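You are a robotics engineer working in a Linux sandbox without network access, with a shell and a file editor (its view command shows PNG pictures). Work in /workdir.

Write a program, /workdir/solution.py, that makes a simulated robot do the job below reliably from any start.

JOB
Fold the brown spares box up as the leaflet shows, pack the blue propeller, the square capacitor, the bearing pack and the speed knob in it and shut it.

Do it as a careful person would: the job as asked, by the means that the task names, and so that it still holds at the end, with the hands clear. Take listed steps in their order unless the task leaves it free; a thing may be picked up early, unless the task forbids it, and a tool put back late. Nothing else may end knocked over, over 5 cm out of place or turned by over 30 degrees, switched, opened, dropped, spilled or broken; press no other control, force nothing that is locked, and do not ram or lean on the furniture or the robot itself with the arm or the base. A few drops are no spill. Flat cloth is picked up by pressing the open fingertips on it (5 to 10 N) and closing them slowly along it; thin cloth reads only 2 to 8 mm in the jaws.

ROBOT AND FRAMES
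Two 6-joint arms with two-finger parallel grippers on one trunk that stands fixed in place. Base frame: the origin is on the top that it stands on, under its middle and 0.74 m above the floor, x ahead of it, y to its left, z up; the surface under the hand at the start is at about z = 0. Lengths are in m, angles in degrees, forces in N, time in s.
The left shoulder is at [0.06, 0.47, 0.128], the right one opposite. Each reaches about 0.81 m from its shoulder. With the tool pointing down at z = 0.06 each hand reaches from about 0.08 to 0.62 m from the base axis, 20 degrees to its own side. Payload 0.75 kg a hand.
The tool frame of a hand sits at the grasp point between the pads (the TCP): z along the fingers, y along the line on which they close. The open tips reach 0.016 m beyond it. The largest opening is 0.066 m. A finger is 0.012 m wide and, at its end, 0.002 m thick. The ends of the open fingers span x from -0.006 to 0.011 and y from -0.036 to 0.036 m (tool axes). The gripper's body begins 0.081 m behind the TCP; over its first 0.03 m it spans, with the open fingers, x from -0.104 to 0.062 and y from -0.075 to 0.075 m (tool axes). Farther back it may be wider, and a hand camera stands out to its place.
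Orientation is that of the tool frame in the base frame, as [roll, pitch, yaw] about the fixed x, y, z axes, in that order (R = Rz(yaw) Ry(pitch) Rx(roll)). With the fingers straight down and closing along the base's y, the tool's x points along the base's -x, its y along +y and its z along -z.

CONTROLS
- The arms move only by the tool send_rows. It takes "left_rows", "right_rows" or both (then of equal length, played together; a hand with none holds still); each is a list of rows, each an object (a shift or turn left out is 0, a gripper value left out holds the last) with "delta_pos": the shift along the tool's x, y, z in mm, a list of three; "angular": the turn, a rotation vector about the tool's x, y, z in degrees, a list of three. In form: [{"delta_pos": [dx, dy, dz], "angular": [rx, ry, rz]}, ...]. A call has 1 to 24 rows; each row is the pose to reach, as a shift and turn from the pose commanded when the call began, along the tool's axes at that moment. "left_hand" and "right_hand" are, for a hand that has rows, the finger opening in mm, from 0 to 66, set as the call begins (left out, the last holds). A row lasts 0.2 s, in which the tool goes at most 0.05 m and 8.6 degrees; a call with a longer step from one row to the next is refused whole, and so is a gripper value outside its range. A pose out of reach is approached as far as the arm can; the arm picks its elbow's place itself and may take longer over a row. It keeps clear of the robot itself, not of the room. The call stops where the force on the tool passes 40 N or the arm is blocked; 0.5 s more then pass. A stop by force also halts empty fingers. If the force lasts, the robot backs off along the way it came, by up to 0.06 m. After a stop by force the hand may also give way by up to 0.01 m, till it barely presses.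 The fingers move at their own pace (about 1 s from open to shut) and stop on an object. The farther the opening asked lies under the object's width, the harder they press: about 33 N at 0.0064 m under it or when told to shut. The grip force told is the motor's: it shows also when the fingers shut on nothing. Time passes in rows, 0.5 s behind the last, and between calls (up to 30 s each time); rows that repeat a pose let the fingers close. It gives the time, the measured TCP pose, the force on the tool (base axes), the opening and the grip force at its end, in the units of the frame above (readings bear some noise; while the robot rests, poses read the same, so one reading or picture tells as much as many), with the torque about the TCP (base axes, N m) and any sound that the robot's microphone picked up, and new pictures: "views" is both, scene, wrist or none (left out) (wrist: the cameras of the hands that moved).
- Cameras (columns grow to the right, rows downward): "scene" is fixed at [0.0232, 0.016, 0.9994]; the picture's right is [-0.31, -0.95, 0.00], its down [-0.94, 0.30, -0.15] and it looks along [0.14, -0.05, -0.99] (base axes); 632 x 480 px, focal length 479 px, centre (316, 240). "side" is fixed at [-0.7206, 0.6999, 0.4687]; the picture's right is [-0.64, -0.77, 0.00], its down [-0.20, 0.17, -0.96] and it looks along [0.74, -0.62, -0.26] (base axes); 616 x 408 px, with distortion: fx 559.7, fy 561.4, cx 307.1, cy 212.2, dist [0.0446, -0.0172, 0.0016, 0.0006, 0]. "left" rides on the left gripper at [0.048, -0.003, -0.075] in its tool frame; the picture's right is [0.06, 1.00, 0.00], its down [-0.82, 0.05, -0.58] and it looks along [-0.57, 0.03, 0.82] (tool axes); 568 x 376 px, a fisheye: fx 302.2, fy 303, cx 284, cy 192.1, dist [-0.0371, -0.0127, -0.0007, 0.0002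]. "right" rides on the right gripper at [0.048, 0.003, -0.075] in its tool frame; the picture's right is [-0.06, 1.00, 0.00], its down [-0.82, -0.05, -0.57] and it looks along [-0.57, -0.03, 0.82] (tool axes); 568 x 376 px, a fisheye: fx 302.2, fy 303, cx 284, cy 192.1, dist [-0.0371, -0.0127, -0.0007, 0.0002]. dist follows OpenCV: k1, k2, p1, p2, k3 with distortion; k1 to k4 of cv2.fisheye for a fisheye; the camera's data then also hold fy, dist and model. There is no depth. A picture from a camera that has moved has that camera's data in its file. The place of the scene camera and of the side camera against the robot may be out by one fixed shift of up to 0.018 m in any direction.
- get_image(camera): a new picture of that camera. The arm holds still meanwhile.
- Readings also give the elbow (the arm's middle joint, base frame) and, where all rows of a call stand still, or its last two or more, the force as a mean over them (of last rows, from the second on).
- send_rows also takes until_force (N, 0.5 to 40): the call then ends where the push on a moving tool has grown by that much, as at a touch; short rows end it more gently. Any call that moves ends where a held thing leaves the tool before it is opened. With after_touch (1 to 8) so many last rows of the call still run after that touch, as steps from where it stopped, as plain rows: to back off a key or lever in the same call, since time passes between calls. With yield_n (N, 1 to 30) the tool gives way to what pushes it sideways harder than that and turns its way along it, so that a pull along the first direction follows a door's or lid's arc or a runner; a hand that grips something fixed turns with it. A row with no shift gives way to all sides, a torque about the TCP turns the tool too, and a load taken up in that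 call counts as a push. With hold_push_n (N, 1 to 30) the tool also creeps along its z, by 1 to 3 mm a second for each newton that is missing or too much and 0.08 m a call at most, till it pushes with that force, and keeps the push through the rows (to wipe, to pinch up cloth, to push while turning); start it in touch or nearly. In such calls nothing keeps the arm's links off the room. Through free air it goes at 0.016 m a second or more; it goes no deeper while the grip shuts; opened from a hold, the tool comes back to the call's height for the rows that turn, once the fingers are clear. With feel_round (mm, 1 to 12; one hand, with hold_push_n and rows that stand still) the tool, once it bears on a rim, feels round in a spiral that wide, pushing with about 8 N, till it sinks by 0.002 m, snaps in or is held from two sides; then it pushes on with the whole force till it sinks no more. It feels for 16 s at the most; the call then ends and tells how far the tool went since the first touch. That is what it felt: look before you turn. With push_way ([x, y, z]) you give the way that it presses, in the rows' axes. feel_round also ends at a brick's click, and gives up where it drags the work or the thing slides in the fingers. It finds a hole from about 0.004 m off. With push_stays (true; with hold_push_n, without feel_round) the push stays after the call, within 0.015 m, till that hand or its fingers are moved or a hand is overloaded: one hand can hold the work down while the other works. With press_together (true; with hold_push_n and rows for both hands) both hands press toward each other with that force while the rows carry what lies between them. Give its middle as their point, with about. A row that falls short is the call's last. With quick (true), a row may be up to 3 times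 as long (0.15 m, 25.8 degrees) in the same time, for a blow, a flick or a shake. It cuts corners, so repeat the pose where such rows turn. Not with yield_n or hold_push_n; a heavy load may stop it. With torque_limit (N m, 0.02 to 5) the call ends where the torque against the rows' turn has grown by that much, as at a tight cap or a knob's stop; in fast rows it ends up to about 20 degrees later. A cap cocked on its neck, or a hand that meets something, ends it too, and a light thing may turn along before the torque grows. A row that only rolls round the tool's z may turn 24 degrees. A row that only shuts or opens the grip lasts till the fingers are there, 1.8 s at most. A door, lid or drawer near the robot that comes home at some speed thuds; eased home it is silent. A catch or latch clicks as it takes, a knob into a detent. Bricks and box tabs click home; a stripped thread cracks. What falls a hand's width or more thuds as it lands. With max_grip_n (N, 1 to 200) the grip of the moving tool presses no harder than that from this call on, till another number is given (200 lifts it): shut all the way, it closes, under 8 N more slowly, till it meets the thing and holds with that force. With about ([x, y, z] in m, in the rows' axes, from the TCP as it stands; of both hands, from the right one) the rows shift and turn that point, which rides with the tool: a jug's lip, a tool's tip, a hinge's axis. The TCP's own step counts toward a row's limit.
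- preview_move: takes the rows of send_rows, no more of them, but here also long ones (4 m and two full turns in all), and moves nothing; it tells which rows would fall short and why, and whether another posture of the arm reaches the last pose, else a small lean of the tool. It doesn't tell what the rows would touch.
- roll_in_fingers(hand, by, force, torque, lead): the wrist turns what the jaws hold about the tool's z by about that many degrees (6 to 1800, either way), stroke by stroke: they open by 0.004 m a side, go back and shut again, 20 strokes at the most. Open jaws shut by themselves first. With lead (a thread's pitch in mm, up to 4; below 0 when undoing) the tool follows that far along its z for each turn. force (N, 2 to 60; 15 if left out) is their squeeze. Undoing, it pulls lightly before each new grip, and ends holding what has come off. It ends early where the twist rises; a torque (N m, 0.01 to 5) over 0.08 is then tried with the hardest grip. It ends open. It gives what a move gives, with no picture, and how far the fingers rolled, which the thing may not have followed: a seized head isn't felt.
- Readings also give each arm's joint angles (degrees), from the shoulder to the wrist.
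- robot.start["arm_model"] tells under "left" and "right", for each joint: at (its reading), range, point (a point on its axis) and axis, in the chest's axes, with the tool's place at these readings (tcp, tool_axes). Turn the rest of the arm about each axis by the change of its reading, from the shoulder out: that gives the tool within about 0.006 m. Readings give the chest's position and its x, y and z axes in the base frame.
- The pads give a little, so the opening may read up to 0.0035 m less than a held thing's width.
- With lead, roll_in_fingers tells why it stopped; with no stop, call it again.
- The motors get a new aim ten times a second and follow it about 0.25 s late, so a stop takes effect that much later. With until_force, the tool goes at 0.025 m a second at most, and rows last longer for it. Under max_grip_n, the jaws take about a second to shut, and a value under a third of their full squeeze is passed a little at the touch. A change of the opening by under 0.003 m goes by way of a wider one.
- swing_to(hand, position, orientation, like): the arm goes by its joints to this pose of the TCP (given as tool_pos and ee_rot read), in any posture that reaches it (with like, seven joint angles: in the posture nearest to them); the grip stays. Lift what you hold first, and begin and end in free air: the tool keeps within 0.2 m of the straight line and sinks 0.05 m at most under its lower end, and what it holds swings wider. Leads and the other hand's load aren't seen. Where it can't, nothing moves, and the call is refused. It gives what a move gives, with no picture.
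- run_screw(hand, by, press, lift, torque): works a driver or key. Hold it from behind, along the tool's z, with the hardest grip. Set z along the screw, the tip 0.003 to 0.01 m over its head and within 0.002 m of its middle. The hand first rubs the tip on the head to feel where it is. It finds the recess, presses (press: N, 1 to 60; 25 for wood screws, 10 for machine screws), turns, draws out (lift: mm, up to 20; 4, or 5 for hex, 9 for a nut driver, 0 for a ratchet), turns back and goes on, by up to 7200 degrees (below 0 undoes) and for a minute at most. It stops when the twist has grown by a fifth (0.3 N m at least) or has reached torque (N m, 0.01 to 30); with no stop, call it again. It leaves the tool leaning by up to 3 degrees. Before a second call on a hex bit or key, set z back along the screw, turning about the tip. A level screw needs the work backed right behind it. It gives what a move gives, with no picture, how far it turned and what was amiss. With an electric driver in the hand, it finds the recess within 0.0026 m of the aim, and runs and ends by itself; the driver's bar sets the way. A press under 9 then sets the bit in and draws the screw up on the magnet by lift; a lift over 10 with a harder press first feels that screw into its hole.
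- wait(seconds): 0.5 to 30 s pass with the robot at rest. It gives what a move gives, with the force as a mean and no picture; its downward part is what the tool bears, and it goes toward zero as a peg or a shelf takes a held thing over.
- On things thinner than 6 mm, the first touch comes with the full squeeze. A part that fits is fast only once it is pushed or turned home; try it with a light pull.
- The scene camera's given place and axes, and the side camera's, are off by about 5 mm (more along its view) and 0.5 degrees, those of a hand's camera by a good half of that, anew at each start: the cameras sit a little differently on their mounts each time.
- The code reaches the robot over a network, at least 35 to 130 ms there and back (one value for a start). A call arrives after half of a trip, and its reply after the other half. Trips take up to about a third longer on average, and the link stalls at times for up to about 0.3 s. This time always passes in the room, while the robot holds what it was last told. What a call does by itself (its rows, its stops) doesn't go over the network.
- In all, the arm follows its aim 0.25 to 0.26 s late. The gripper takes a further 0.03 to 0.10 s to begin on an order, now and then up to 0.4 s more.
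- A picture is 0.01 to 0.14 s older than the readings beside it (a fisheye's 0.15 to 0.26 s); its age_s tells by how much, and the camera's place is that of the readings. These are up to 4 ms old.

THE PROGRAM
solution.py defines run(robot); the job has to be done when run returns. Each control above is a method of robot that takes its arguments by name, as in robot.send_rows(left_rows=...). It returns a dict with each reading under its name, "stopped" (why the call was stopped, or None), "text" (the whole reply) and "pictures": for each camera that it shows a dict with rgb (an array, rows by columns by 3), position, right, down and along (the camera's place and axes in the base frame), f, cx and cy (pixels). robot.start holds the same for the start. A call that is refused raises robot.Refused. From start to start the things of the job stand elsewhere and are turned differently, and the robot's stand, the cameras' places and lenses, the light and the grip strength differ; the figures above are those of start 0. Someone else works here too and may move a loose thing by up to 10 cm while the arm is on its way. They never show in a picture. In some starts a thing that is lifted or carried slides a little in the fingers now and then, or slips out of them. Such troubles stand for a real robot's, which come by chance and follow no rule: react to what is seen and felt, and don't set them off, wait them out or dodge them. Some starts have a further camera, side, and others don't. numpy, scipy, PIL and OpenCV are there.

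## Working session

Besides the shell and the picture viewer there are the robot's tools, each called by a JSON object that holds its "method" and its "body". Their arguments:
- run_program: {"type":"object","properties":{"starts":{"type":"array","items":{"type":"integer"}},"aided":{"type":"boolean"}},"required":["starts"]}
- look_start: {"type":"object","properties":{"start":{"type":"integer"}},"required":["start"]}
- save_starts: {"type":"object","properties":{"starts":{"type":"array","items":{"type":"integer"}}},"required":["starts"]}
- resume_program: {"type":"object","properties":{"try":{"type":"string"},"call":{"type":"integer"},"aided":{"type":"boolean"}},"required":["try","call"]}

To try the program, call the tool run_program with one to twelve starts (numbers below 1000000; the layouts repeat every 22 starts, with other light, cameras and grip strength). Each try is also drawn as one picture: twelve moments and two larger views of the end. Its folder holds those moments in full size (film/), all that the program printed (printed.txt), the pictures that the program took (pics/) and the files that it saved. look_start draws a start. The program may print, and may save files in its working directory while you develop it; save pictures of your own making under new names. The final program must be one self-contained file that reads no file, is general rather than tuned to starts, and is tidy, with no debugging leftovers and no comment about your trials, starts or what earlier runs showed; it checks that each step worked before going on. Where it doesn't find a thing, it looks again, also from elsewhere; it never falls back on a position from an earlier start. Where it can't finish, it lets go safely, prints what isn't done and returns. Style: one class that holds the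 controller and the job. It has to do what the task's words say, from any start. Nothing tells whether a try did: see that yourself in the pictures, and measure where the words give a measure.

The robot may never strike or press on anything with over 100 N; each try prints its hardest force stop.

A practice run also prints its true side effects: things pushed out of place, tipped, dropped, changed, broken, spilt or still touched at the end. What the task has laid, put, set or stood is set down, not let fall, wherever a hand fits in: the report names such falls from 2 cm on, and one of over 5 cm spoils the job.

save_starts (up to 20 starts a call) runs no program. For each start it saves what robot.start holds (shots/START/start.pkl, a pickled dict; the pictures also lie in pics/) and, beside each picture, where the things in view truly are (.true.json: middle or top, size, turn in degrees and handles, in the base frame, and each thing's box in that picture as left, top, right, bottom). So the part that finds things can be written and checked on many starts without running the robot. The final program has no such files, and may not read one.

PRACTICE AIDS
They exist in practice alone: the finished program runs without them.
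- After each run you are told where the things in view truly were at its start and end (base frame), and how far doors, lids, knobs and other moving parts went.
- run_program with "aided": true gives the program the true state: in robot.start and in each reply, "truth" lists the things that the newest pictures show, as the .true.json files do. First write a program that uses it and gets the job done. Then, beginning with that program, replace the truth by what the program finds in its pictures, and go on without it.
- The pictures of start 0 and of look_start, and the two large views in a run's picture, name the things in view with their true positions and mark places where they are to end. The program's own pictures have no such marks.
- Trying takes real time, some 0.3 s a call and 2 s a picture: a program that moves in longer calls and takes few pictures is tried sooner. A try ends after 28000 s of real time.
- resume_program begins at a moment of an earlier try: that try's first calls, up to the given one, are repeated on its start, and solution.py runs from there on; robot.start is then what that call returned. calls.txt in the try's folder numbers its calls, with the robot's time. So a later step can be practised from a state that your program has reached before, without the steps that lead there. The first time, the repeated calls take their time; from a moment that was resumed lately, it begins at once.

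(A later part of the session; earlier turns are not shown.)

```bash
cd /workdir && sed -n 1,480p dev/main.py
```

```text
"""Folds the spares box, packs the four spares in it and shuts it.

Lengths are in mm, angles in degrees, forces in N.  The bench frame is the robot's base frame,
mirrored in y if need be so that the front of the box faces -y.  The arm on that side is the front
hand, the other one the back hand.  The box frame lies under the middle of the box's floor, with y
toward the lid; FAR and NEAR are its +x and -x sides.

A crease that is held for some seconds keeps about 0.6 of its angle, so panels are folded well past
the angle at which they are to stay.
"""
import contextlib
import itertools
import re

import cv2
import numpy as np
from scipy.ndimage import map_coordinates
from scipy.spatial.transform import Rotation

X, Y, Z = np.eye(3)
NO_FORCE = np.zeros(3)
HANDS = ("left", "right")
FAR, NEAR = 1, -1
BACK, FRONT = 1, -1

# The arms' soft joints: lag from friction (degrees), sag (degrees per N m), stiffness (N m per radian).
JOINTS = [0, 1, 3, 4, 5, 6]
LAG = np.array([0.33, 0.17, 0.45, 0.155, 0.125, 0.30])
LAG_PER_LOAD = np.array([0, 0.07, 0, 0, 0, 0])
SAG_PER_LOAD = np.array([0, 0.142, 0.14, 0, 0.4, 0])
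STIFFNESS = np.array([64., 230, 200, 100, 140, 10])

# Tool frame: the point between the fingertips, and points that bound the rest of the gripper.
TIP = np.array([3.3, 0, 16.6])
HULL = np.array([(x, y, z) for z in (-81, -140) for x, reach in ((-104, 22), (-65, 22), (-28, 72), (30, 72), (62, 15))
                 for y in np.linspace(-reach, reach, 5)])


def both_halves(half):
    return half + [(-x, y) for x, y in reversed(half)]


def blank_panels():
    """The flat blank: for each panel its parent, a point on its crease, the crease's axis and its outline."""
    panels = {
        "floor": (None, (0, 0), X, both_halves([(86.5, -79.2), (86.5, 79.1)])),
        "front": ("floor", (0, -79.2), -X, both_halves([(88, -127.1), (88, -79.2)])),
        "rim": ("front", (0, -127.1), -X, both_halves([(84.9, -133.8), (84.9, -127.1)])),
        "inner": ("rim", (0, -133.8), -X, both_halves([(28, -179.3), (31, -181.6), (64, -181.6), (67, -179.3),
                                                       (80.7, -179.3), (83.5, -133.8)])),
        "back": ("floor", (0, 79.1), X, both_halves([(88, 79.1), (88, 127.1)])),
        "lid": ("back", (0, 127.1), X, both_halves([(81.7, 127.1), (81.7, 275)])),
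        "flap": ("lid", (0, 275), X, both_halves([(77, 275), (65, 315)]))}
    for d in (FAR, NEAR):
        side = [(86.5, -75.7), (134.7, -75.7), (134.7, 75.7), (86.5, 75.7)]
        wing = [(81.7, 134), (96, 141), (110, 158), (121.5, 178), (121.5, 255), (81.7, 267)]
        panels["side", d] = ("floor", (d * 86.5, 0), -d * Y, np.multiply(side, (d, 1)))
        panels["wing", d] = ("lid", (d * 81.7, 0), -d * Y, np.multiply(wing, (d, 1)))
        for e, end in ((FRONT, 134.8), (BACK, 131.5)):
            ear = [(90, 75.7), (132.5, 75.7), (132.5, end - 19.7), (121.5, end), (90, end)]
            panels["ear", d, e] = (("side", d), (0, e * 75.7), e * X, np.multiply(ear, (d, e)))
    return panels


def unit(v):
    v = np.asarray(v, float)
    return v / (np.linalg.norm(v, axis=-1, keepdims=True) + 1e-12)


def rot(axis, degrees):
    x, y, z = axis
    k = np.array([[0, -z, y], [z, 0, -x], [-y, x, 0]])
    a = np.radians(degrees)
    return np.eye(3) + np.sin(a) * k + (1 - np.cos(a)) * k @ k


def pose(p=(0, 0, 0), r=np.eye(3)):
    m = np.eye(4)
    m[:3, :3], m[:3, 3] = r, p
    return m


def lying(x, y, yaw):
    return pose([x, y, 0], rot(Z, yaw))


def inv(m):
    return pose(-m[:3, :3].T @ m[:3, 3], m[:3, :3].T)


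def at(m, points):
    return np.asarray(points) @ m[:3, :3].T + m[:3, 3]


def hinge(point, axis, degrees):
    r = rot(axis, degrees)
    return pose(point - r @ point, r)


def arc(point, axis, start, end, m):
    """The poses through which m passes as it turns about a hinge."""
    angles = np.linspace(start, end, int(np.ceil(abs(end - start) / 6)) + 1)[1:]
    return [hinge(point, axis, a) @ m for a in angles]


def twist(x):
    return pose(x[:3], Rotation.from_rotvec(x[3:6], degrees=True).as_matrix())


def turn_of(m):
    return Rotation.from_matrix(m[:3, :3]).as_rotvec(degrees=True)


def squared(columns):
    u, _, v = np.linalg.svd(np.array(columns).T)
    return u @ v


def blend(a, b, t):
    r = a[:3, :3] @ Rotation.from_rotvec(t * turn_of(inv(a) @ b), degrees=True).as_matrix()
    return pose((1 - t) * a[:3, 3] + t * b[:3, 3], r)


def hand(p, yaw=90, lean=0, finger=0, tilt=0):
    """The tool pose that puts a fingertip at p.

    At yaw 0 the jaws close along y; lean lays the wrist toward -y and tilt toward +x; finger is the
    tip's distance from the middle of the jaws.
    """
    r = rot(Y, tilt) @ rot(X, lean) @ rot(Z, yaw) @ np.diag([-1., 1, -1])
    return pose(p - r @ (TIP + finger * Y), r)


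def drawn_back(m, distance):
    return m @ pose(-distance * Z)


def along_outline(outline, step=5):
    """Points along a closed outline and its direction at each; the direction is zero at the corners."""
    points, ways = [], []
    for a, b in zip(np.array(outline), np.roll(outline, -1, 0)):
        for t in np.linspace(0, 1, max(1, int(np.linalg.norm(b - a) / step)), endpoint=False):
            points.append([*(a + t * (b - a)), 0])
            ways.append([*unit(b - a) * (t > 0), 0])
    return np.array(points), np.array(ways)


def spun(part, times):
    return np.vstack([np.array(part) @ rot(Z, 360 * k / times)[:2, :2].T for k in range(times)])


def fill(image, outline, value=1):
    return cv2.fillPoly(image, [np.int32(np.round(16 * outline[:, :2]))], value, shift=4)


PANELS = blank_panels()
EDGES = {name: along_outline(panel[3]) for name, panel in PANELS.items()}
WORK_PLACE = np.array([185., -40, 4])
LID_PLACES = {NEAR: np.array([188., -28, 1]), FAR: np.array([172., -28, 14])}
FINGER_ROOM = both_halves([(70, -215), (145, -160), (145, 0)])

# Each spare: its outline, the turn after which it looks the same, the ways across it in which the jaws can
# close (direction, width), its place in the box (x, y, yaw) and the yaw at which the hand has room there.
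BLADE = [(12, -6), (21, -10), (31, -18), (41, -23), (48, -19), (53, -6), (53, 6), (48, 19), (41, 23), (31, 18),
         (21, 10), (12, 6), (6.5, 11.3)]
SPARES = {
    "speed knob": dict(outline=spun([(17, 0)], 24), radius=17, period=5, across=[(a, 34) for a in range(0, 180, 30)],
                       goal=(5, -42, 0), hand=90),
    "square capacitor": dict(outline=spun([(19, -15), (19, 15)], 2), radius=24, period=180, across=[(90, 30), (0, 38)],
                             goal=(53, -22, 0), hand=0),
    "bearing pack": dict(outline=spun([(22.5, -17), (22.5, 17)], 2), radius=28, period=180, across=[(90, 34), (0, 45)],
                         goal=(50, 27, 0), hand=0),
    "blue propeller": dict(outline=spun(BLADE, 3), radius=54, period=120, across=[(a, 26) for a in (30, 90, 150)],
                           goal=(-31, 4, 0), hand=30)}
GRASP_HEIGHT = 8
SETTING_TIME = 8
ABOVE_LID = hand([0, 230, 270], 0, -20)

# The part of the bench that is searched, as a grid of points.
CELL = 1.5
BENCH = np.dstack(np.meshgrid(np.arange(-180, 540, CELL), np.arange(-660, 660, CELL), [0.]))


class Trouble(Exception):
    """A step did not go as planned."""


class BoxPacker:
    def __init__(self, robot):
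        self.robot = robot
        self.reply = robot.start
        self.build_arms(1)
        self.offset = {h: np.zeros(6) for h in HANDS}
        self.mount = {name: np.zeros(6) for name in (*HANDS, "scene")}
        self.grey = {name: self.grey_of(robot.start["pictures"][name]["rgb"]) for name in self.mount}
        self.aim, self.sent, self.lag, self.push = {}, {}, {}, {}
        for h in HANDS:
            self.take_over(h)
        self.place = WORK_PLACE.copy()
        self.fold = {name: np.zeros(1) for name in PANELS}
        self.spares = {}
        self.bare = np.zeros(BENCH.shape[:2], bool)
        self.album = []
        self.clicked = False

    # ------------------------------------------------------------------ the arms' model

    def build_arms(self, sign):
        """Sets up the bench frame, with y multiplied by sign, and both arms' kinematics in it."""
        start = self.robot.start
        self.mirror = np.diag([1., sign, 1, 1])
        self.back, self.front = HANDS[::sign]
        chest = self.mirror @ pose(1000 * np.array(start["chest position"]), squared(start["chest axes"]))
        self.arm = {}
        for h in HANDS:
            m = start["arm_model"][h]
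            self.arm[h] = dict(at=np.array(m["at"])[JOINTS], range=np.array(m["range"])[JOINTS],
                               point=at(chest, 1000 * np.array(m["point"])[JOINTS]),
                               axis=sign * unit(np.array(m["axis"])[JOINTS]) @ chest[:3, :3].T,
                               tool=chest @ pose(1000 * np.array(m["tcp"]), squared(m["tool_axes"])) @ self.mirror)

    def mirrored(self, m):
        return self.mirror @ m @ self.mirror

    def chain(self, h, q):
        """The tool's pose, and a point on each joint's axis and its direction."""
        arm, m, points, ways = self.arm[h], np.eye(4), [], []
        for point, axis, angle in zip(arm["point"], arm["axis"], q - arm["at"]):
            points.append(at(m, point))
            ways.append(m[:3, :3] @ axis)
            m = m @ hinge(point, axis, angle)
        return m @ arm["tool"], np.array(points), np.array(ways)

    def solve(self, h, goal, q):
        q = np.array(q, float)
        for _ in range(50):
            m, points, ways = self.chain(h, q)
            miss = np.r_[(goal[:3, 3] - m[:3, 3]) / 1000, np.radians(turn_of(goal @ inv(m)))]
            if abs(miss).max() < 2e-5:
                break
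            jac = np.vstack([np.cross(ways, m[:3, 3] - points).T / 1000, ways.T])
            step = np.degrees(np.linalg.solve(jac.T @ jac + 1e-6 * np.eye(6), jac.T @ miss))
            q += step * min(1, 15 / abs(step).max())
        return q

    def posture(self, h, goal, near):
        """The joint readings, close to those given, at which the tool truly is at goal; None if there are none."""
        q = self.solve(h, goal, near + self.offset[h])
        reached = np.linalg.norm(self.chain(h, q)[0][:3, 3] - goal[:3, 3]) < 0.5
        q -= self.offset[h]
        low, high = self.arm[h]["range"].T
        return q if reached and (q > low + 1.5).all() and (q < high - 1.5).all() else None

    def natural_posture(self, h, goal):
        out = at(goal, -200 * Z) - self.arm[h]["point"][1]
        bearing = np.degrees(np.arctan2(out[1], out[0])) * self.arm[h]["axis"][0][2]
        roll = turn_of(inv(self.chain(h, np.array([bearing, 10, 80, 0, 90, 0]))[0]) @ goal)[2]
        return self.posture(h, goal, np.array([bearing, 10, 80, 0, 90, roll * self.arm[h]["axis"][0][2]]))

    def is_handy(self, h, goal):
        """Whether the arm reaches goal with room to its own shoulder and to the mast."""
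        body = np.vstack([at(goal, HULL), at(goal, TIP)])
        if (not 215 < np.linalg.norm(at(goal, -200 * Z) - self.arm[h]["point"][1]) < 585
                or np.hypot(body[:, 0], body[:, 1]).min() < 50):
            return False
        q = self.natural_posture(h, goal)
        return q is not None and abs(q[5]) < 165 and 15 < q[4] < 121

    def read_pose(self, h):
        r = Rotation.from_euler("xyz", self.reply[h + "_ee_rot"], degrees=True).as_matrix()
        return self.mirrored(pose(1000 * np.array(self.reply[h + "_tool_pos"]), r))

    def read_joints(self, h):
        return self.solve(h, self.read_pose(h), np.array(self.reply[h + "_joint angles"])[JOINTS])

    def opening(self, h):
        return 1000 * self.reply[h + "_width"]

    def tool(self, h):
        """Where the tool is."""
        return self.chain(h, self.read_joints(h) + self.offset[h])[0]

    def goal(self, h):
        """Where the tool is meant to be."""
        return self.chain(h, self.aim[h] + self.offset[h])[0]

    def command(self, h, q, lag=0, push=NO_FORCE):
        """The base-frame pose to command so that the soft joints come to rest at q, pushing with a force."""
        m, points, ways = self.chain(h, q)
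        masses = (((points[1] + points[2]) / 2, 0.8, 1), ((points[2] + points[4]) / 2, 0.75, 2),
                  (at(m, [-10, 0, -125]), 0.9, 5))
        load = -0.00981 * sum(kg * np.cross(ways, p - points)[:, 2] * (np.arange(6) <= last) for p, kg, last in masses)
        press = np.degrees(np.cross(ways, at(m, TIP) - points) @ (push + Z) / 1000 / STIFFNESS)
        return self.mirrored(self.chain(h, q + lag * (LAG + LAG_PER_LOAD * abs(load)) - SAG_PER_LOAD * load + press)[0])

    # ------------------------------------------------------------------ moving

    def call(self, control, **arguments):
        self.reply = getattr(self.robot, control)(**arguments)
        self.clicked |= "click" in self.reply["text"]

    def take_over(self, h):
        """Goes on from where the arm has stopped."""
        self.aim[h], self.lag[h], self.push[h] = self.read_joints(h), np.zeros(6), NO_FORCE
        self.sent[h] = self.command(h, self.aim[h])

    def anchor(self, h):
        """Rows are relative, and stops and grips shift the pose that they start from; this makes it a known one."""
        with contextlib.suppress(self.robot.Refused):
            self.call("swing_to", hand=h, position=(self.sent[h][:3, 3] / 1000).tolist(),
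                      orientation=Rotation.from_matrix(self.sent[h][:3, :3]).as_euler("xyz", degrees=True).tolist(),
                      like=np.insert(self.aim[h], 2, 0).tolist())

    def plan_rows(self, h, poses, push):
        q, lag, sent, rows = self.aim[h], self.lag[h], self.sent[h], []
        for i, m in enumerate(poses):
            new = self.posture(h, m, q)
            if new is None:
                raise Trouble(f"the {h} hand cannot reach its pose")
            q, lag = new, np.clip(lag + (new - q) / 0.1, -1, 1)
            force = self.push[h] + (push - self.push[h]) * min(1, (i + 1) / 3)
            wanted = self.command(h, q, lag, force)
            sent = blend(sent, wanted, 8.4 / max(8.4, np.linalg.norm(turn_of(inv(sent) @ wanted))))
            rows.append((sent, q, lag, force))
        return rows

    def move(self, paths, speed=150, spin=35, grip=None, push=None, hold=0, carrying=False):
        """Takes hands along paths of bench-frame poses; grip and push give openings and lasting forces by hand."""
        grip, push = grip or {}, push or {}
        paths = {h: [self.goal(h), *np.reshape(paths.get(h, self.goal(h)), (-1, 4, 4))] for h in {*paths, *grip, *push}}
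        poses = {h: [] for h in paths}
        for legs in zip(*(zip(path, path[1:]) for path in paths.values())):
            seconds = max(max(np.linalg.norm(a[:3, 3] - b[:3, 3]) / speed, np.linalg.norm(turn_of(inv(a) @ b)) / spin)
                          for a, b in legs)
            count = max(1, int(np.ceil(seconds / 0.2 - 0.05)))
            for h, (a, b) in zip(paths, legs):
                poses[h] += [blend(a, b, (k + 1) / count) for k in range(count)]
        rows = {h: self.plan_rows(h, p + p[-1:] * max(hold, 3 - len(p) if push else 0), push.get(h, self.push[h]))
                for h, p in poses.items()}
        self.play(rows, grip, carrying)

    def play(self, rows, grip, carrying):
        first, count = 0, max(map(len, rows.values()))
        while first < count:
            arguments = {h + "_hand": float(np.clip(width, 0, 66)) for h, width in grip.items()}
            for h in rows:
                part = rows[h][first:first + 24]
                steps = [inv(self.sent[h]) @ row[0] for row in part]
                arguments[h + "_rows"] = [{"delta_pos": s[:3, 3].tolist(), "angular": turn_of(s).tolist()} for s in steps]
            self.call("send_rows", **arguments)
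            for h in rows:
                self.sent[h], self.aim[h], self.lag[h], self.push[h] = rows[h][first:first + 24][-1]
            stop = self.reply["stopped"]
            if stop and "left the tool" in stop and not carrying:
                first = min(first + int(re.search(r"row (\d+)", stop + " row 24")[1]), count - 1)
                for h in HANDS:
                    rows.setdefault(h, [(self.sent[h], self.aim[h], self.lag[h], self.push[h])] * count)
                    self.take_over(h)
            elif stop or "out of reach" in self.reply["text"]:
                for h in HANDS:
                    self.take_over(h)
                raise Trouble(stop or "a pose was out of reach")
            else:
                first, grip = first + 24, {}

    @property
    def box(self):
        return lying(*self.place)

    def go(self, h, path=None, grip=None, push=None, **options):
        """Moves one hand; the path and the force are in the box frame."""
        self.move({h: self.goal(h) if path is None else self.box @ path}, grip=None if grip is None else {h: grip},
                  push=None if push is None else {h: self.box[:3, :3] @ push}, **options)

    def here(self, h):
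        return inv(self.box) @ self.goal(h)

    def tip(self, h):
        return at(inv(self.box) @ self.tool(h), TIP)

    def pause(self, seconds):
        self.call("wait", seconds=seconds)

    def rise(self, h, height=70):
        """Eases off any push, then goes straight up."""
        m = self.here(h)
        way, easing = max(0, height - at(m, TIP)[2]), 4 * self.push[h].any()
        if way > 1 or easing:
            self.go(h, [m] * easing + [pose(way * Z) @ m], push=NO_FORCE)

    def travel(self, h, goal, **options):
        """Goes to a bench-frame pose round the arm's own shoulder, with the fingertips changing height evenly."""
        q = self.natural_posture(h, goal)
        if q is None:
            raise Trouble(f"the {h} hand cannot reach its pose")
        postures = np.linspace(self.aim[h], q, 2 + int(abs(q - self.aim[h]).max() / 20))
        path = np.array([self.chain(h, q + self.offset[h])[0] for q in postures])
        heights = np.array([at(m, TIP)[2] for m in path])
        path[:, 2, 3] += np.linspace(heights[0], heights[-1], len(path)) - heights
        self.move({h: path[1:]}, **options)
        self.anchor(h)

    def let_go(self, h):
        """Frees a hand from whatever it was doing and takes it up, as far as that is possible."""
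        for motion in (lambda: self.go(h, push=NO_FORCE, grip=self.opening(h) + 14, hold=3),
                       lambda: self.go(h, drawn_back(self.here(h), 45), speed=60),
                       lambda: self.rise(h, 110), lambda: self.anchor(h)):
            with contextlib.suppress(Trouble, self.robot.Refused):
                motion()

    def persist(self, attempt, failure, tries=4):
        """Repeats attempt(number of the try) until it tells of success."""
        for number in range(tries):
            try:
                if attempt(number):
                    return
            except Trouble as trouble:
                print(f"Trying again, because {trouble}.")
                for h in HANDS:
                    self.let_go(h)
        raise Trouble(failure)

    def stand_by(self, h):
        end = FRONT if h == self.front else BACK
        self.rise(h, 150)
        self.travel(h, hand([265, 420 * end, 190], 0), speed=200)

    # ------------------------------------------------------------------ seeing

    @staticmethod
    def grey_of(rgb):
        """The tint in which a camera shows grey things."""
        pixels = cv2.blur(np.float32(rgb), (5, 5)).reshape(-1, 3)
        light = pixels.mean(1)
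        grey = (light > 25) & (np.ptp(pixels, axis=1) < 0.34 * light)
        return np.median(pixels[grey] / light[grey, None], 0)

    def picture(self, name):
        view = dict(self.robot.get_image(camera=name)["pictures"][name], name=name, place=self.place)
        seat = self.mirror @ pose(1000 * np.array(view["position"]), squared([view[k] for k in ("right", "down", "along")]))
        if name in HANDS:
            view.update(joints=self.read_joints(name), opening=self.opening(name))
            seat = inv(self.read_pose(name)) @ seat
        return self.develop(dict(view, seat=seat))

    def develop(self, view):
        """Adds colour channels to a view; "card" is 1 on card, -1 off it and 0 where a gripper may hide it."""
        red, green, blue = cv2.split(cv2.GaussianBlur(np.float32(view["rgb"] / self.grey[view["name"]]), (0, 0), 0.8))
        light = red + green + blue
        warm = (red - blue) / (light + 10)
        dark = light < 0.5 * np.percentile(light, 75)
        card = np.clip((warm - 0.075) / 0.035, -1, 1)
        card[(card < 0) & (dark | (warm < -0.08))] = 0
        return dict(view, light=light, warm=warm, green=(green - red) / (light + 10), dark=dark, card=card)

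    def camera(self, view):
        name = view["name"]
        m = view["seat"] @ twist(self.mount[name])
        return self.chain(name, view["joints"] + self.offset[name])[0] @ m if name in HANDS else m

    def pixels(self, view, points):
        """Where bench-frame points show in a picture."""
        x, y, z = np.moveaxis(at(inv(self.camera(view)), points), -1, 0)
        k = view.get("dist", np.zeros(5))
        if view.get("model") == "fisheye":
            r = np.hypot(x, y) + 1e-9
            t = np.minimum(np.arctan2(r, z), 1.45)
            s = t * np.polyval([*k[3::-1], 1], t * t) / r
            a, b = x * s, y * s
        else:
            a, b = x / z, y / z
            r2 = a * a + b * b
            s = np.polyval([k[4], k[1], k[0], 1], r2)
            a, b = (a * s + 2 * k[2] * a * b + k[3] * (r2 + 2 * a * a), b * s + 2 * k[3] * a * b + k[2] * (r2 + 2 * b * b))
        return np.stack([view["f"] * a + view["cx"], view.get("fy", view["f"]) * b + view["cy"]], -1)

    def from_above(self, view, image, grid):
        """An image of a view resampled on a grid of points; NaN outside the picture and behind the fingers."""
        top = cv2.remap(np.float32(image), np.float32(self.pixels(view, grid)), None, cv2.INTER_LINEAR, borderValue=np.nan)
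        if view["name"] in HANDS:
```

```bash
cd /workdir && sed -n 480,900p dev/main.py
```

```text
        if view["name"] in HANDS:
            x, y, z = np.moveaxis(at(inv(self.camera(view)), grid) @ view["seat"][:3, :3].T, -1, 0)
            top[((x < -0.38 * z) & (45 * abs(y) > (8 - view["opening"] / 2) * x)) | (np.hypot(x, y) > 1.2 * z)] = np.nan
        return top

    @staticmethod
    def match(evidence, grid, outlines, yaws, margin):
        """The score (2 at best) and the x, y and yaw at which a shape has most evidence inside and least around it."""
        evidence = cv2.GaussianBlur(np.nan_to_num(evidence), (0, 0), 1.0)
        reach = int((max(np.linalg.norm(o, axis=1).max() for o in outlines) + margin) / CELL) + 2
        best = (-np.inf, None)
        for yaw in yaws:
            inside = np.zeros((2 * reach + 1,) * 2, np.uint8)
            for outline in outlines:
                fill(inside, outline @ rot(Z, yaw)[:2, :2].T / CELL + reach)
            around = (cv2.distanceTransform(1 - inside, cv2.DIST_L2, 5) < margin / CELL) & (inside == 0)
            scores = cv2.filter2D(evidence, -1, inside / inside.sum() - around / around.sum(), borderType=cv2.BORDER_CONSTANT)
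            if scores.max() > best[0]:
                best = (scores.max(), np.array([*grid.reshape(-1, 3)[scores.argmax(), :2], yaw]))
        return best

    def panel(self, name, **angles):
        """Takes points of the flat blank to where they are in the box frame, at the known or the given angles."""
        parent, point, axis, _ = PANELS[name]
        if parent is None:
            return np.eye(4)
        return self.panel(parent, **angles) @ hinge([*point, 1.5], axis, angles.get(name, self.angle(name)))

    def angle(self, name):
        return self.fold[name][0]

    def card_edges(self, place):
        """Points along every panel's edge, on its outer and on its inner face, and the edge's direction."""
        frames = [lying(*place) @ self.panel(name) for name in EDGES]
        faces = [np.vstack([at(m, p + z * Z) for m, (p, _) in zip(frames, EDGES.values())]) for z in (0, 3)]
        return np.array(faces), np.vstack([way @ m[:3, :3].T for m, (_, way) in zip(frames, EDGES.values())])

    def silhouette(self, view):
        mask = np.zeros(view["card"].shape, np.uint8)
        for face in self.pixels(view, self.card_edges(view["place"])[0]):
            for outline in np.split(face, np.cumsum([len(p) for p, _ in EDGES.values()])[:-1]):
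                fill(mask, outline)
        return mask

    def find_edges(self, view, reach):
        """Pairs points on the model's silhouette with card edges within reach pixels of them."""
        faces, ways = self.card_edges(view["place"])
        uv, mask = self.pixels(view, faces), self.silhouette(view)
        across = unit(self.pixels(view, faces[0] + ways) - uv[0])[:, ::-1] * [1, -1]
        index, normal = np.tile(np.arange(len(ways)), 2), np.vstack([across, -across])
        face = (uv[:, index] * normal).sum(-1).argmax(0)
        start = uv[face, index]

        def probe(image, steps, order):
            spots = start[:, None] + np.array(steps)[:, None] * normal[:, None]
            return map_coordinates(np.float32(image), [spots[..., 1], spots[..., 0]], order=order, cval=np.nan)

        keep = (probe(mask, [-4, -2, 2, 4, 7], 0) == [1, 1, 0, 0, 0]).all(1)
        index, normal, face, start = index[keep], normal[keep], face[keep], start[keep]
        steps = np.arange(-reach - 4, reach + 5)
        warm, card = probe(np.clip(view["warm"], -0.02, 0.17), steps, 1), probe(view["card"], steps, 1)
        drop = np.nan_to_num(warm[:, 3:-5] - warm[:, 5:-3])
        good = (card[:, :-8] > 0.3) & (card[:, 8:] < -0.5) & (drop > 0.015)
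        k = (drop * good * (1 - 0.5 * (steps[4:-4] / reach) ** 2))[:, 1:-1].argmax(1) + 1
        before, peak, after = (drop[np.arange(len(k)), k + j] for j in (-1, 0, 1))
        shift = k - reach + np.clip(0.5 * (after - before) / np.maximum(2 * peak - before - after, 1e-6), -1, 1)
        keep = good[np.arange(len(k)), k]
        return face[keep], index[keep], (start + shift[:, None] * normal)[keep], normal[keep]

    def fit(self, views, unknowns, reaches):
        """Adjusts arrays in place, each given with its spread, until the model's edges lie on the pictures'.

        Returns the share of the edges that then fit, for each view.
        """
        slots = [(array, i) for array, _ in unknowns for i in range(len(array))]
        spread = np.concatenate([np.broadcast_to(s, len(array)) for array, s in unknowns])
        moved = np.zeros(len(slots))

        def misses():
            faces = {key: self.card_edges(place)[0] for key, place in {id(v["place"]): v["place"] for v in views}.items()}
            return [((found - self.pixels(v, faces[id(v["place"])][face, index])) * normal).sum(1)
                    for v, (face, index, found, normal) in zip(views, pairs)]

        for reach in reaches:
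            pairs = [self.find_edges(v, reach if v["name"] in HANDS else max(3, reach // 2)) for v in views]
            miss, slopes = np.concatenate(misses()), []
            for array, i in slots:
                array[i] += 0.01
                slopes.append((miss - np.concatenate(misses())) / 0.01)
                array[i] -= 0.01
            jac, step = np.array(slopes).T, np.zeros(len(slots))
            for scale in (reach, reach / 2, reach / 4, reach / 6):
                weight = 0.1 / (1 + ((miss - jac @ step) / max(scale, 1)) ** 2)
                step = np.linalg.solve(jac.T @ (jac * weight[:, None]) + np.diag(spread ** -2.),
                                       jac.T @ (weight * miss) - moved / spread ** 2)
            for (array, i), change in zip(slots, step):
                array[i] += change
            moved += step
        return np.array([(abs(m) < 2.5).sum() / (len(m) + 5) for m in misses()])

    def survey(self, h, *creases):
        """Measures where the box is, and the angles of creases, each given as (panel, expected, least, most)."""
        self.go(h, hold=2)
        views = [self.picture(h), self.picture("scene")]
        for name, expected, _, _ in creases:
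            self.fold[name][0] = expected
        for reaches in ((16, 10, 6), (70, 50, 30, 16, 10)):
            self.fit(views, [(self.place, [20, 20, 8])], reaches)
            for name, expected, least, most in creases:
                def cover(angle):
                    self.fold[name][0] = angle
                    return sum((v["card"] * self.silhouette(v)).sum() for v in views) - 4 * abs(angle - expected)

                self.fold[name][0] = max([expected, *range(least, most + 1, 4)], key=cover)
            unknowns = [(self.place, [20, 20, 8]), *((self.fold[crease[0]], 6) for crease in creases)]
            if self.fit(views, unknowns, (16, 10, 6, 4)).min() > 0.6:
                return
        raise Trouble("the box does not look as it should")

    def look_from(self, h, point, distance, attitudes):
        """Aims a hand's camera at a point in the first handy attitude (yaw, lean, tilt); None if there is none."""
        for yaw, lean, tilt in attitudes:
            m = hand(point, yaw, lean, 0, tilt) @ pose(TIP - [48, 0, -75] - distance * unit([-0.4, 0, 1]))
            if self.is_handy(h, m) and self.sprawl(m) < 150:
                self.travel(h, m, grip={h: 66}, hold=3)
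                return self.picture(h)
        return None

    @staticmethod
    def sprawl(m):
        """How far the gripper sticks out toward the things that stand along the long sides of the bench."""
        body = at(m, np.vstack([HULL, TIP]))
        return (abs(body[:, 0] - 150) - 0.7 * body[:, 2]).max()

    # ------------------------------------------------------------------ getting ready

    def find_blank(self):
        """Finds the flat blank in the scene picture, with the arms out of the way."""
        for h in HANDS:
            self.stand_by(h)
        for _ in range(3):
            view = self.picture("scene")
            score, place = self.match(self.from_above(view, view["card"], BENCH), BENCH,
                                      [np.array(p[3]) for p in PANELS.values()], range(-180, 180, 4), 25)
            if score > 0.9:
                self.place = view["place"] = place
                self.fit([view], [(place, 20)], (20, 12, 6))
                return view
        raise Trouble("the flat box is not in sight")

    def calibrate(self, attitudes):
        """Finds the blank, and from pictures of it the errors of the joint readings and of the cameras' mounts."""
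        for _ in range(3):
            views = [self.find_blank()]
            for h, end in ((self.front, FRONT), (self.back, BACK)):
                for yaw, lean, tilt, out, distance in attitudes:
                    point = np.clip(at(self.box, [0, 40 + end * out, 0]), [130, -200, 0], [220, 30 + 100 * (end + 1), 0])
                    views.append(self.look_from(h, point, distance, [(-end * yaw, -end * (lean + more), tilt * share)
                                                                     for more, share in ((0, 1), (12, 0.5), (25, 0))]))
                self.stand_by(h)
            views = [v for v in views if v]
            places = {id(v["place"]): v["place"] for v in self.album + views}
            unknowns = [*((place, 30) for place in places.values()), (self.mount["scene"], [15] * 3 + [0.6] * 3)]
            for h in HANDS:
                unknowns += [(self.offset[h], 2), (self.mount[h], [2] * 3 + [0.3] * 3)]
            before = [array.copy() for array, _ in unknowns]
            shares = self.fit(self.album + views, unknowns, (60, 45, 30, 20, 12, 8, 5, 4))
            if np.percentile(shares[-len(views):], 20) > 0.6:
                self.album += views
                self.place = self.place.copy()
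                return
            for (array, _), old in zip(unknowns, before):
                array[:] = old
        raise Trouble("the pictures of the flat box do not agree")

    def get_bearings(self):
        for h in HANDS:
            self.anchor(h)
        self.find_blank()
        if abs(self.place[2]) > 90:
            self.build_arms(-1)
        self.calibrate([(0, 0, 20, 130, 300), (45, 25, -15, 90, 290), (90, -10, 0, 150, 280), (140, 25, 10, 90, 290),
                        (75, 15, 25, 110, 320)])

    # ------------------------------------------------------------------ the spares

    def spot(self, view, names, around, reach):
        """The best match for each named spare within reach of a point; also notes where the bench is bare."""
        low = np.maximum(0, (around[:2] - reach - BENCH[0, 0, :2]) / CELL).astype(int)
        window = np.s_[low[1]:low[1] + int(2 * reach / CELL), low[0]:low[0] + int(2 * reach / CELL)]
        grid = BENCH[window] + 11 * Z
        light, warm, green = (self.from_above(view, view[k], grid) for k in ("light", "warm", "green"))
        grey = (abs(warm) < 0.06) & (abs(green) < 0.04)
        light = light / np.median(np.append(light[grey & (self.from_above(view, view["dark"], grid) < 0.5)], 400))
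        unprinted = cv2.morphologyEx(np.nan_to_num(light, nan=1), cv2.MORPH_OPEN, np.ones((9, 9), np.uint8))
        printed = cv2.dilate(cv2.blur(1 - unprinted / np.fmax(light, unprinted + 0.01), (9, 9)), np.ones((21, 21), np.uint8))
        nearby = cv2.medianBlur(np.uint8(100 * np.where(grey, np.clip(unprinted, 0.1, 2), 1.1)), 71) / 100
        neutral = (0.08 - np.maximum(abs(warm), abs(green))) / 0.02
        signs = {"blue propeller": (-warm - 0.12) / 0.05,
                 "bearing pack": np.minimum(green - 0.06, green + warm - 0.01) / 0.03,
                 "square capacitor": np.min([(0.62 - unprinted / nearby) / 0.1, (printed - 0.15) / 0.1, neutral], 0),
                 "speed knob": np.minimum((light - 1.15) / 0.08, neutral)}
        self.bare[window] |= grey & (light > 0.65) & (light < 1.25)
        found = {}
        for name in names:
            sign = np.nan_to_num(np.clip(signs[name], -1, 1))
            sign = cv2.morphologyEx(np.float32(sign), cv2.MORPH_CLOSE, np.ones((5, 5), np.uint8))
            found[name] = self.match(sign, grid, [SPARES[name]["outline"]], range(0, SPARES[name]["period"], 5), 8)
        return found

    def look_down(self, point, distance):
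        attitudes = [(yaw, lean, tilt) for lean in (-10, 5, 20, -30) for tilt in (0, -15, 15, -28, 28) for yaw in (90, 45, 135)]
        return self.look_from(self.front, np.array([*point[:2], 0]), distance, attitudes)

    def search(self, names):
        """Looks over the bench in front of the box, and farther afield while a spare is still missing."""
        near = [(260, -420), (300, -220), (180, -130), (70, -220), (180, -320)]
        wide = [(-20, -250), (120, -20), (300, -20), (420, -200), (420, -400), (280, -560)]
        best = dict.fromkeys(names, (0, None))
        self.bare[:] = False
        self.rise(self.front, 150)
        for point in np.array(near + wide, float):
            if tuple(point) in wide and min(score for score, _ in best.values()) > 1.4:
                break
            view = self.look_down(point, 330)
            for name, found in self.spot(view, names, point, 220).items() if view else ():
                best[name] = max(best[name], found, key=lambda f: f[0])
        for name, (score, place) in best.items():
            if score < 1.1:
                raise Trouble(f"the {name} is not in sight")
            self.spares[name] = place

    def locate(self, name):
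        """Looks closely at a spare, following it if it is not where it was last seen."""
        for _ in range(4):
            last = self.spares[name]
            view = self.look_down(last, 220)
            score, place = self.spot(view, [name], last, 170)[name] if view else (0, None)
            if score < 1.2:
                self.search([name])
                continue
            self.spares[name] = place
            if np.linalg.norm(place[:2] - last[:2]) < 20:
                return
        raise Trouble(f"the {name} cannot be seen well enough")

    def best_grasp(self, name, upright):
        """The roomiest handy grasp as (pose, width), or None; an upright one suits the spare's place in the box."""
        x, y, yaw = self.spares[name]
        others = [at(lying(*place), along_outline(SPARES[other]["outline"])[0])[:, :2]
                  for other, place in self.spares.items() if other != name]
        others = np.vstack([*others, spun([(42, 0)], 36), self.arm[self.front]["point"][0][:2] + spun([(100, 0)], 90)])
        across = [(way, width) for way, width in SPARES[name]["across"] if not upright or width == SPARES[name]["across"][0][1]]
        grasps = []
        for (way, width), flip, lean in itertools.product(across, (-90, 90), (0,) if upright else (0, 20, -20, 35, -35)):
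            m = hand([x, y, GRASP_HEIGHT], yaw + way + flip)
            m = hinge([x, y, GRASP_HEIGHT], m[:3, 1], lean) @ m
            tips = at(m, TIP + np.outer([-1, 1], Y) * (width / 2 + 12))[:, None, :2]
            room = np.linalg.norm(others - tips, axis=2).min()
            turn = np.linalg.norm(turn_of(inv(self.goal(self.front)) @ m))
            grasps.append((abs(lean) + width + turn / 10 + 6 * max(0, 15 - room) + max(0, self.sprawl(m) - 170), m, width))
        return next(((m, width) for _, m, width in sorted(grasps, key=lambda g: g[0]) if self.is_handy(self.front, m)), None)

    def pick(self, name, grasp):
        """Grips a spare and returns the tool's pose relative to it."""
        h, (m, width) = self.front, grasp
        self.travel(h, pose(55 * Z) @ m, grip={h: 66}, hold=3)
        score, place = self.spot(self.picture(h), [name], self.spares[name], 90)[name]
        if score < 0.8 or np.linalg.norm((place - self.spares[name])[:2]) > 8:
            raise Trouble(f"the {name} has moved")
        self.move({h: pose(25 * Z) @ m}, grip={h: width + 15}, speed=60)
        self.move({h: m}, speed=40, hold=1)
        self.move({}, grip={h: 0}, hold=4)
        if self.opening(h) < 12:
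            raise Trouble(f"the {name} is not between the fingers")
        return inv(lying(*self.spares[name])) @ m

    def carry(self, name, path):
        """Takes the held spare along tool poses and sets it down at the last, or else back where it was."""
        h, behind = self.front, [self.goal(self.front)]
        try:
            for m in [pose(27 * Z) @ behind[0], *path[:-1], pose(22 * Z) @ path[-1], pose(8 * Z) @ path[-1]]:
                self.travel(h, m, speed=110, carrying=True)
                behind.insert(0, m)
                if self.opening(h) < 12:
                    raise Trouble(f"the {name} has slipped out")
            behind = path[-1:]
        finally:
            if self.opening(h) > 12:
                self.move({h: behind}, speed=30, hold=2)
                self.move({}, grip={h: self.opening(h) + 8}, hold=3)
            self.spares[name][:2] = at(self.tool(h), TIP)[:2]
        self.move({h: pose(60 * Z) @ path[-1]}, speed=80)

    @staticmethod
    def cross_out(cells, place, outline):
        fill(cells, (at(lying(*place), np.insert(outline, 2, 0, 1)) - BENCH[0, 0]) / CELL, 0)

    def work_room(self, places):
        """For each point of the bench, the distance to the room that the blank needs at these places."""
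        free = np.ones(BENCH.shape[:2], np.uint8)
        for place, outline in itertools.product(places, [p[3] for p in PANELS.values()] + [FINGER_ROOM]):
            self.cross_out(free, place, outline)
        return cv2.distanceTransform(free, cv2.DIST_L2, 5) * CELL

    def park(self, name, room):
        """Moves a spare to a bare spot that is easy to reach and out of the box's way."""
        h, radius = self.front, SPARES[name]["radius"]
        self.locate(name)
        grasp = self.best_grasp(name, upright=False)
        if grasp is None:
            raise Trouble(f"the {name} is out of reach")
        x, y = BENCH[..., 0], BENCH[..., 1]
        bare = cv2.morphologyEx(np.uint8(self.bare), cv2.MORPH_CLOSE, np.ones((5, 5), np.uint8))
        for other in self.spares.keys() - {name}:
            self.cross_out(bare, self.spares[other], SPARES[other]["outline"])
        gap = np.minimum(cv2.distanceTransform(bare, cv2.DIST_L2, 5) * CELL, room) - radius
        out = np.linalg.norm(BENCH[..., :2] - self.arm[h]["point"][0][:2], axis=2)
        way = np.linalg.norm(BENCH[..., :2] - self.spares[name][:2], axis=2)
        table_end = max(self.card_edges(place)[0][..., 0].max() for place in (self.place, WORK_PLACE))
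        allowed = (out > 197) & (x > 60) & (x < table_end - 35) & (y > -515)
        merit = np.where(allowed, np.minimum(gap, 18) - way / 50, -np.inf)
        spot = BENCH.reshape(-1, 3)[merit.argmax()]
        held = inv(lying(*self.spares[name])) @ grasp[0]
        places = [np.array([*spot[:2], self.spares[name][2] + turn]) for turn in (0, -30, 30, -60, 60, -90, 90, -135, 135)]
        place = next((p for p in places if self.is_handy(h, lying(*p) @ held)), None)
        if merit.max() < -2 or place is None:
            raise Trouble(f"there is no room to put the {name} aside")
        self.pick(name, grasp)
        self.carry(name, [lying(*place) @ held])
        self.spares[name] = place
        return True

    def clear_bench(self):
        """Puts aside the spares that lie where the blank will be slid and folded."""
        for _ in range(4):
            self.search(list(SPARES))
            room = self.work_room(np.linspace(self.place, WORK_PLACE, 12))
            cells = {name: np.int32((p[:2] - BENCH[0, 0, :2]) / CELL) for name, p in self.spares.items()}
            in_the_way = [name for name, (i, j) in cells.items() if room[j, i] < SPARES[name]["radius"] + 8]
            if not in_the_way:
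                return
            for name in reversed(in_the_way):
                self.persist(lambda _: self.park(name, room), f"the {name} could not be put aside", 6)
        raise Trouble("the spares stay in the way")

    def slide_blank(self, number):
        """Slides the blank, under two fingertips, to where both hands reach all of it."""
        self.rise(self.front, 110)
        self.travel(self.front, hand(at(self.box, [0, -140, 0]) * [0.5, 1, 0] + [95, 0, 130], 90, 20), grip={self.front: 66})
        self.survey(self.front)
        if (abs(self.place - WORK_PLACE) < np.multiply([4, 6, 1.5], 1 + number / 4)).all():
            return True
        paths = {}
        for h, y, leans in ((self.front, -140, (20, 35)), (self.back, 110, (-20, 0, 12, 24))):
            spot = [np.clip(170 - at(self.box, [0, y, 0])[0], -60, 60), y, 3]
            points = [at(lying(*place), spot) for place in np.linspace(self.place, WORK_PLACE, 5)]
            lean = next((a for a in leans if self.is_handy(h, hand(points[0], 0, a))), leans[-1])
            paths[h] = [hand(p, 0, lean) for p in points]
            self.travel(h, pose(100 * Z) @ paths[h][0], grip={h: 0})
        self.move({h: pose(15 * Z) @ path[0] for h, path in paths.items()}, speed=100)
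        self.move({h: path[0] for h, path in paths.items()}, speed=40)
        force = 9 + 2 * number
        self.move({}, push=dict.fromkeys(HANDS, -force * Z))
        self.move(paths, speed=30, hold=1,
                  push={h: force * (0.5 * unit(path[-1][:3, 3] - path[0][:3, 3]) - Z) for h, path in paths.items()})
        self.move({}, push=dict.fromkeys(HANDS, NO_FORCE))
        self.move({h: pose(60 * Z) @ path[-1] for h, path in paths.items()}, speed=80)
        self.find_blank()
        return False

    def position_blank(self):
        self.persist(self.slide_blank, "the flat box does not slide to the middle", 7)
        self.calibrate([(0, 0, 25, 130, 260), (0, 35, -25, 130, 240), (50, -15, -20, 150, 230), (100, 0, 0, 170, 200),
                        (150, 20, 10, 110, 260), (90, 45, 0, 60, 230), (60, 15, 30, 60, 300), (-45, 10, 0, 130, 240)])

    # ------------------------------------------------------------------ holding the box

    def hover(self, h, m, grip):
        """Goes over the walls to a box-frame pose."""
        self.rise(h, np.clip(at(m, TIP)[2], 70, 150))
        self.travel(h, self.box @ m, grip={h: grip})

    def inspect(self, h, *creases):
        """Surveys the box from above the end of it that is nearest to the hand."""
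        _, y, z = self.card_edges((0, 0, 0))[0].T
        more = max(0, z.max() - 55)
        self.hover(h, hand([0, y.min() + 10 + 0.8 * more, 150 + more], 90, more / 8) if h == self.front
                   else hand([0, y.max() - 30, 295], -90), 66)
        self.survey(h, *creases)

    def press(self, h, x, y, force):
        """Holds the box down with shut fingertips on its floor."""
        lean = 22 if h == self.front else -32
        self.hover(h, hand([x, y, 70], 0, lean), 0)
        self.go(h, hand([x, y, 5], 0, lean), speed=60)
        self.go(h, push=-force * Z)

    def feel_bench(self, h, m):
        """The height that is read with the fingertips on the bench at m."""
        self.go(h, pose(8 * Z) @ m, speed=60)
        self.go(h, pose(-3 * Z) @ m, speed=20, hold=2)
        return self.tip(h)[2]

    def expect_card(self, h, what, layers=1):
        if not -2.3 < self.opening(h) - 3 * layers < 3:
            raise Trouble(f"{what} is not between the fingers")

    def release(self, h, opening=30, distance=45):
        if self.push[h].any():
            self.go(h, push=NO_FORCE)
        self.go(h, grip=opening, hold=2)
        self.go(h, drawn_back(self.here(h), distance), speed=100)

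    def clasp(self, x):
        """Holds the box by its finished front wall."""
        h, m = self.front, hand([x, -75.8, 34], 0, tilt=x / 4)
        self.hover(h, pose(40 * Z) @ m, 36)
        self.go(h, m, speed=60)
        self.go(h, grip=6, hold=3)
        self.expect_card(h, "the front wall", 3)
```

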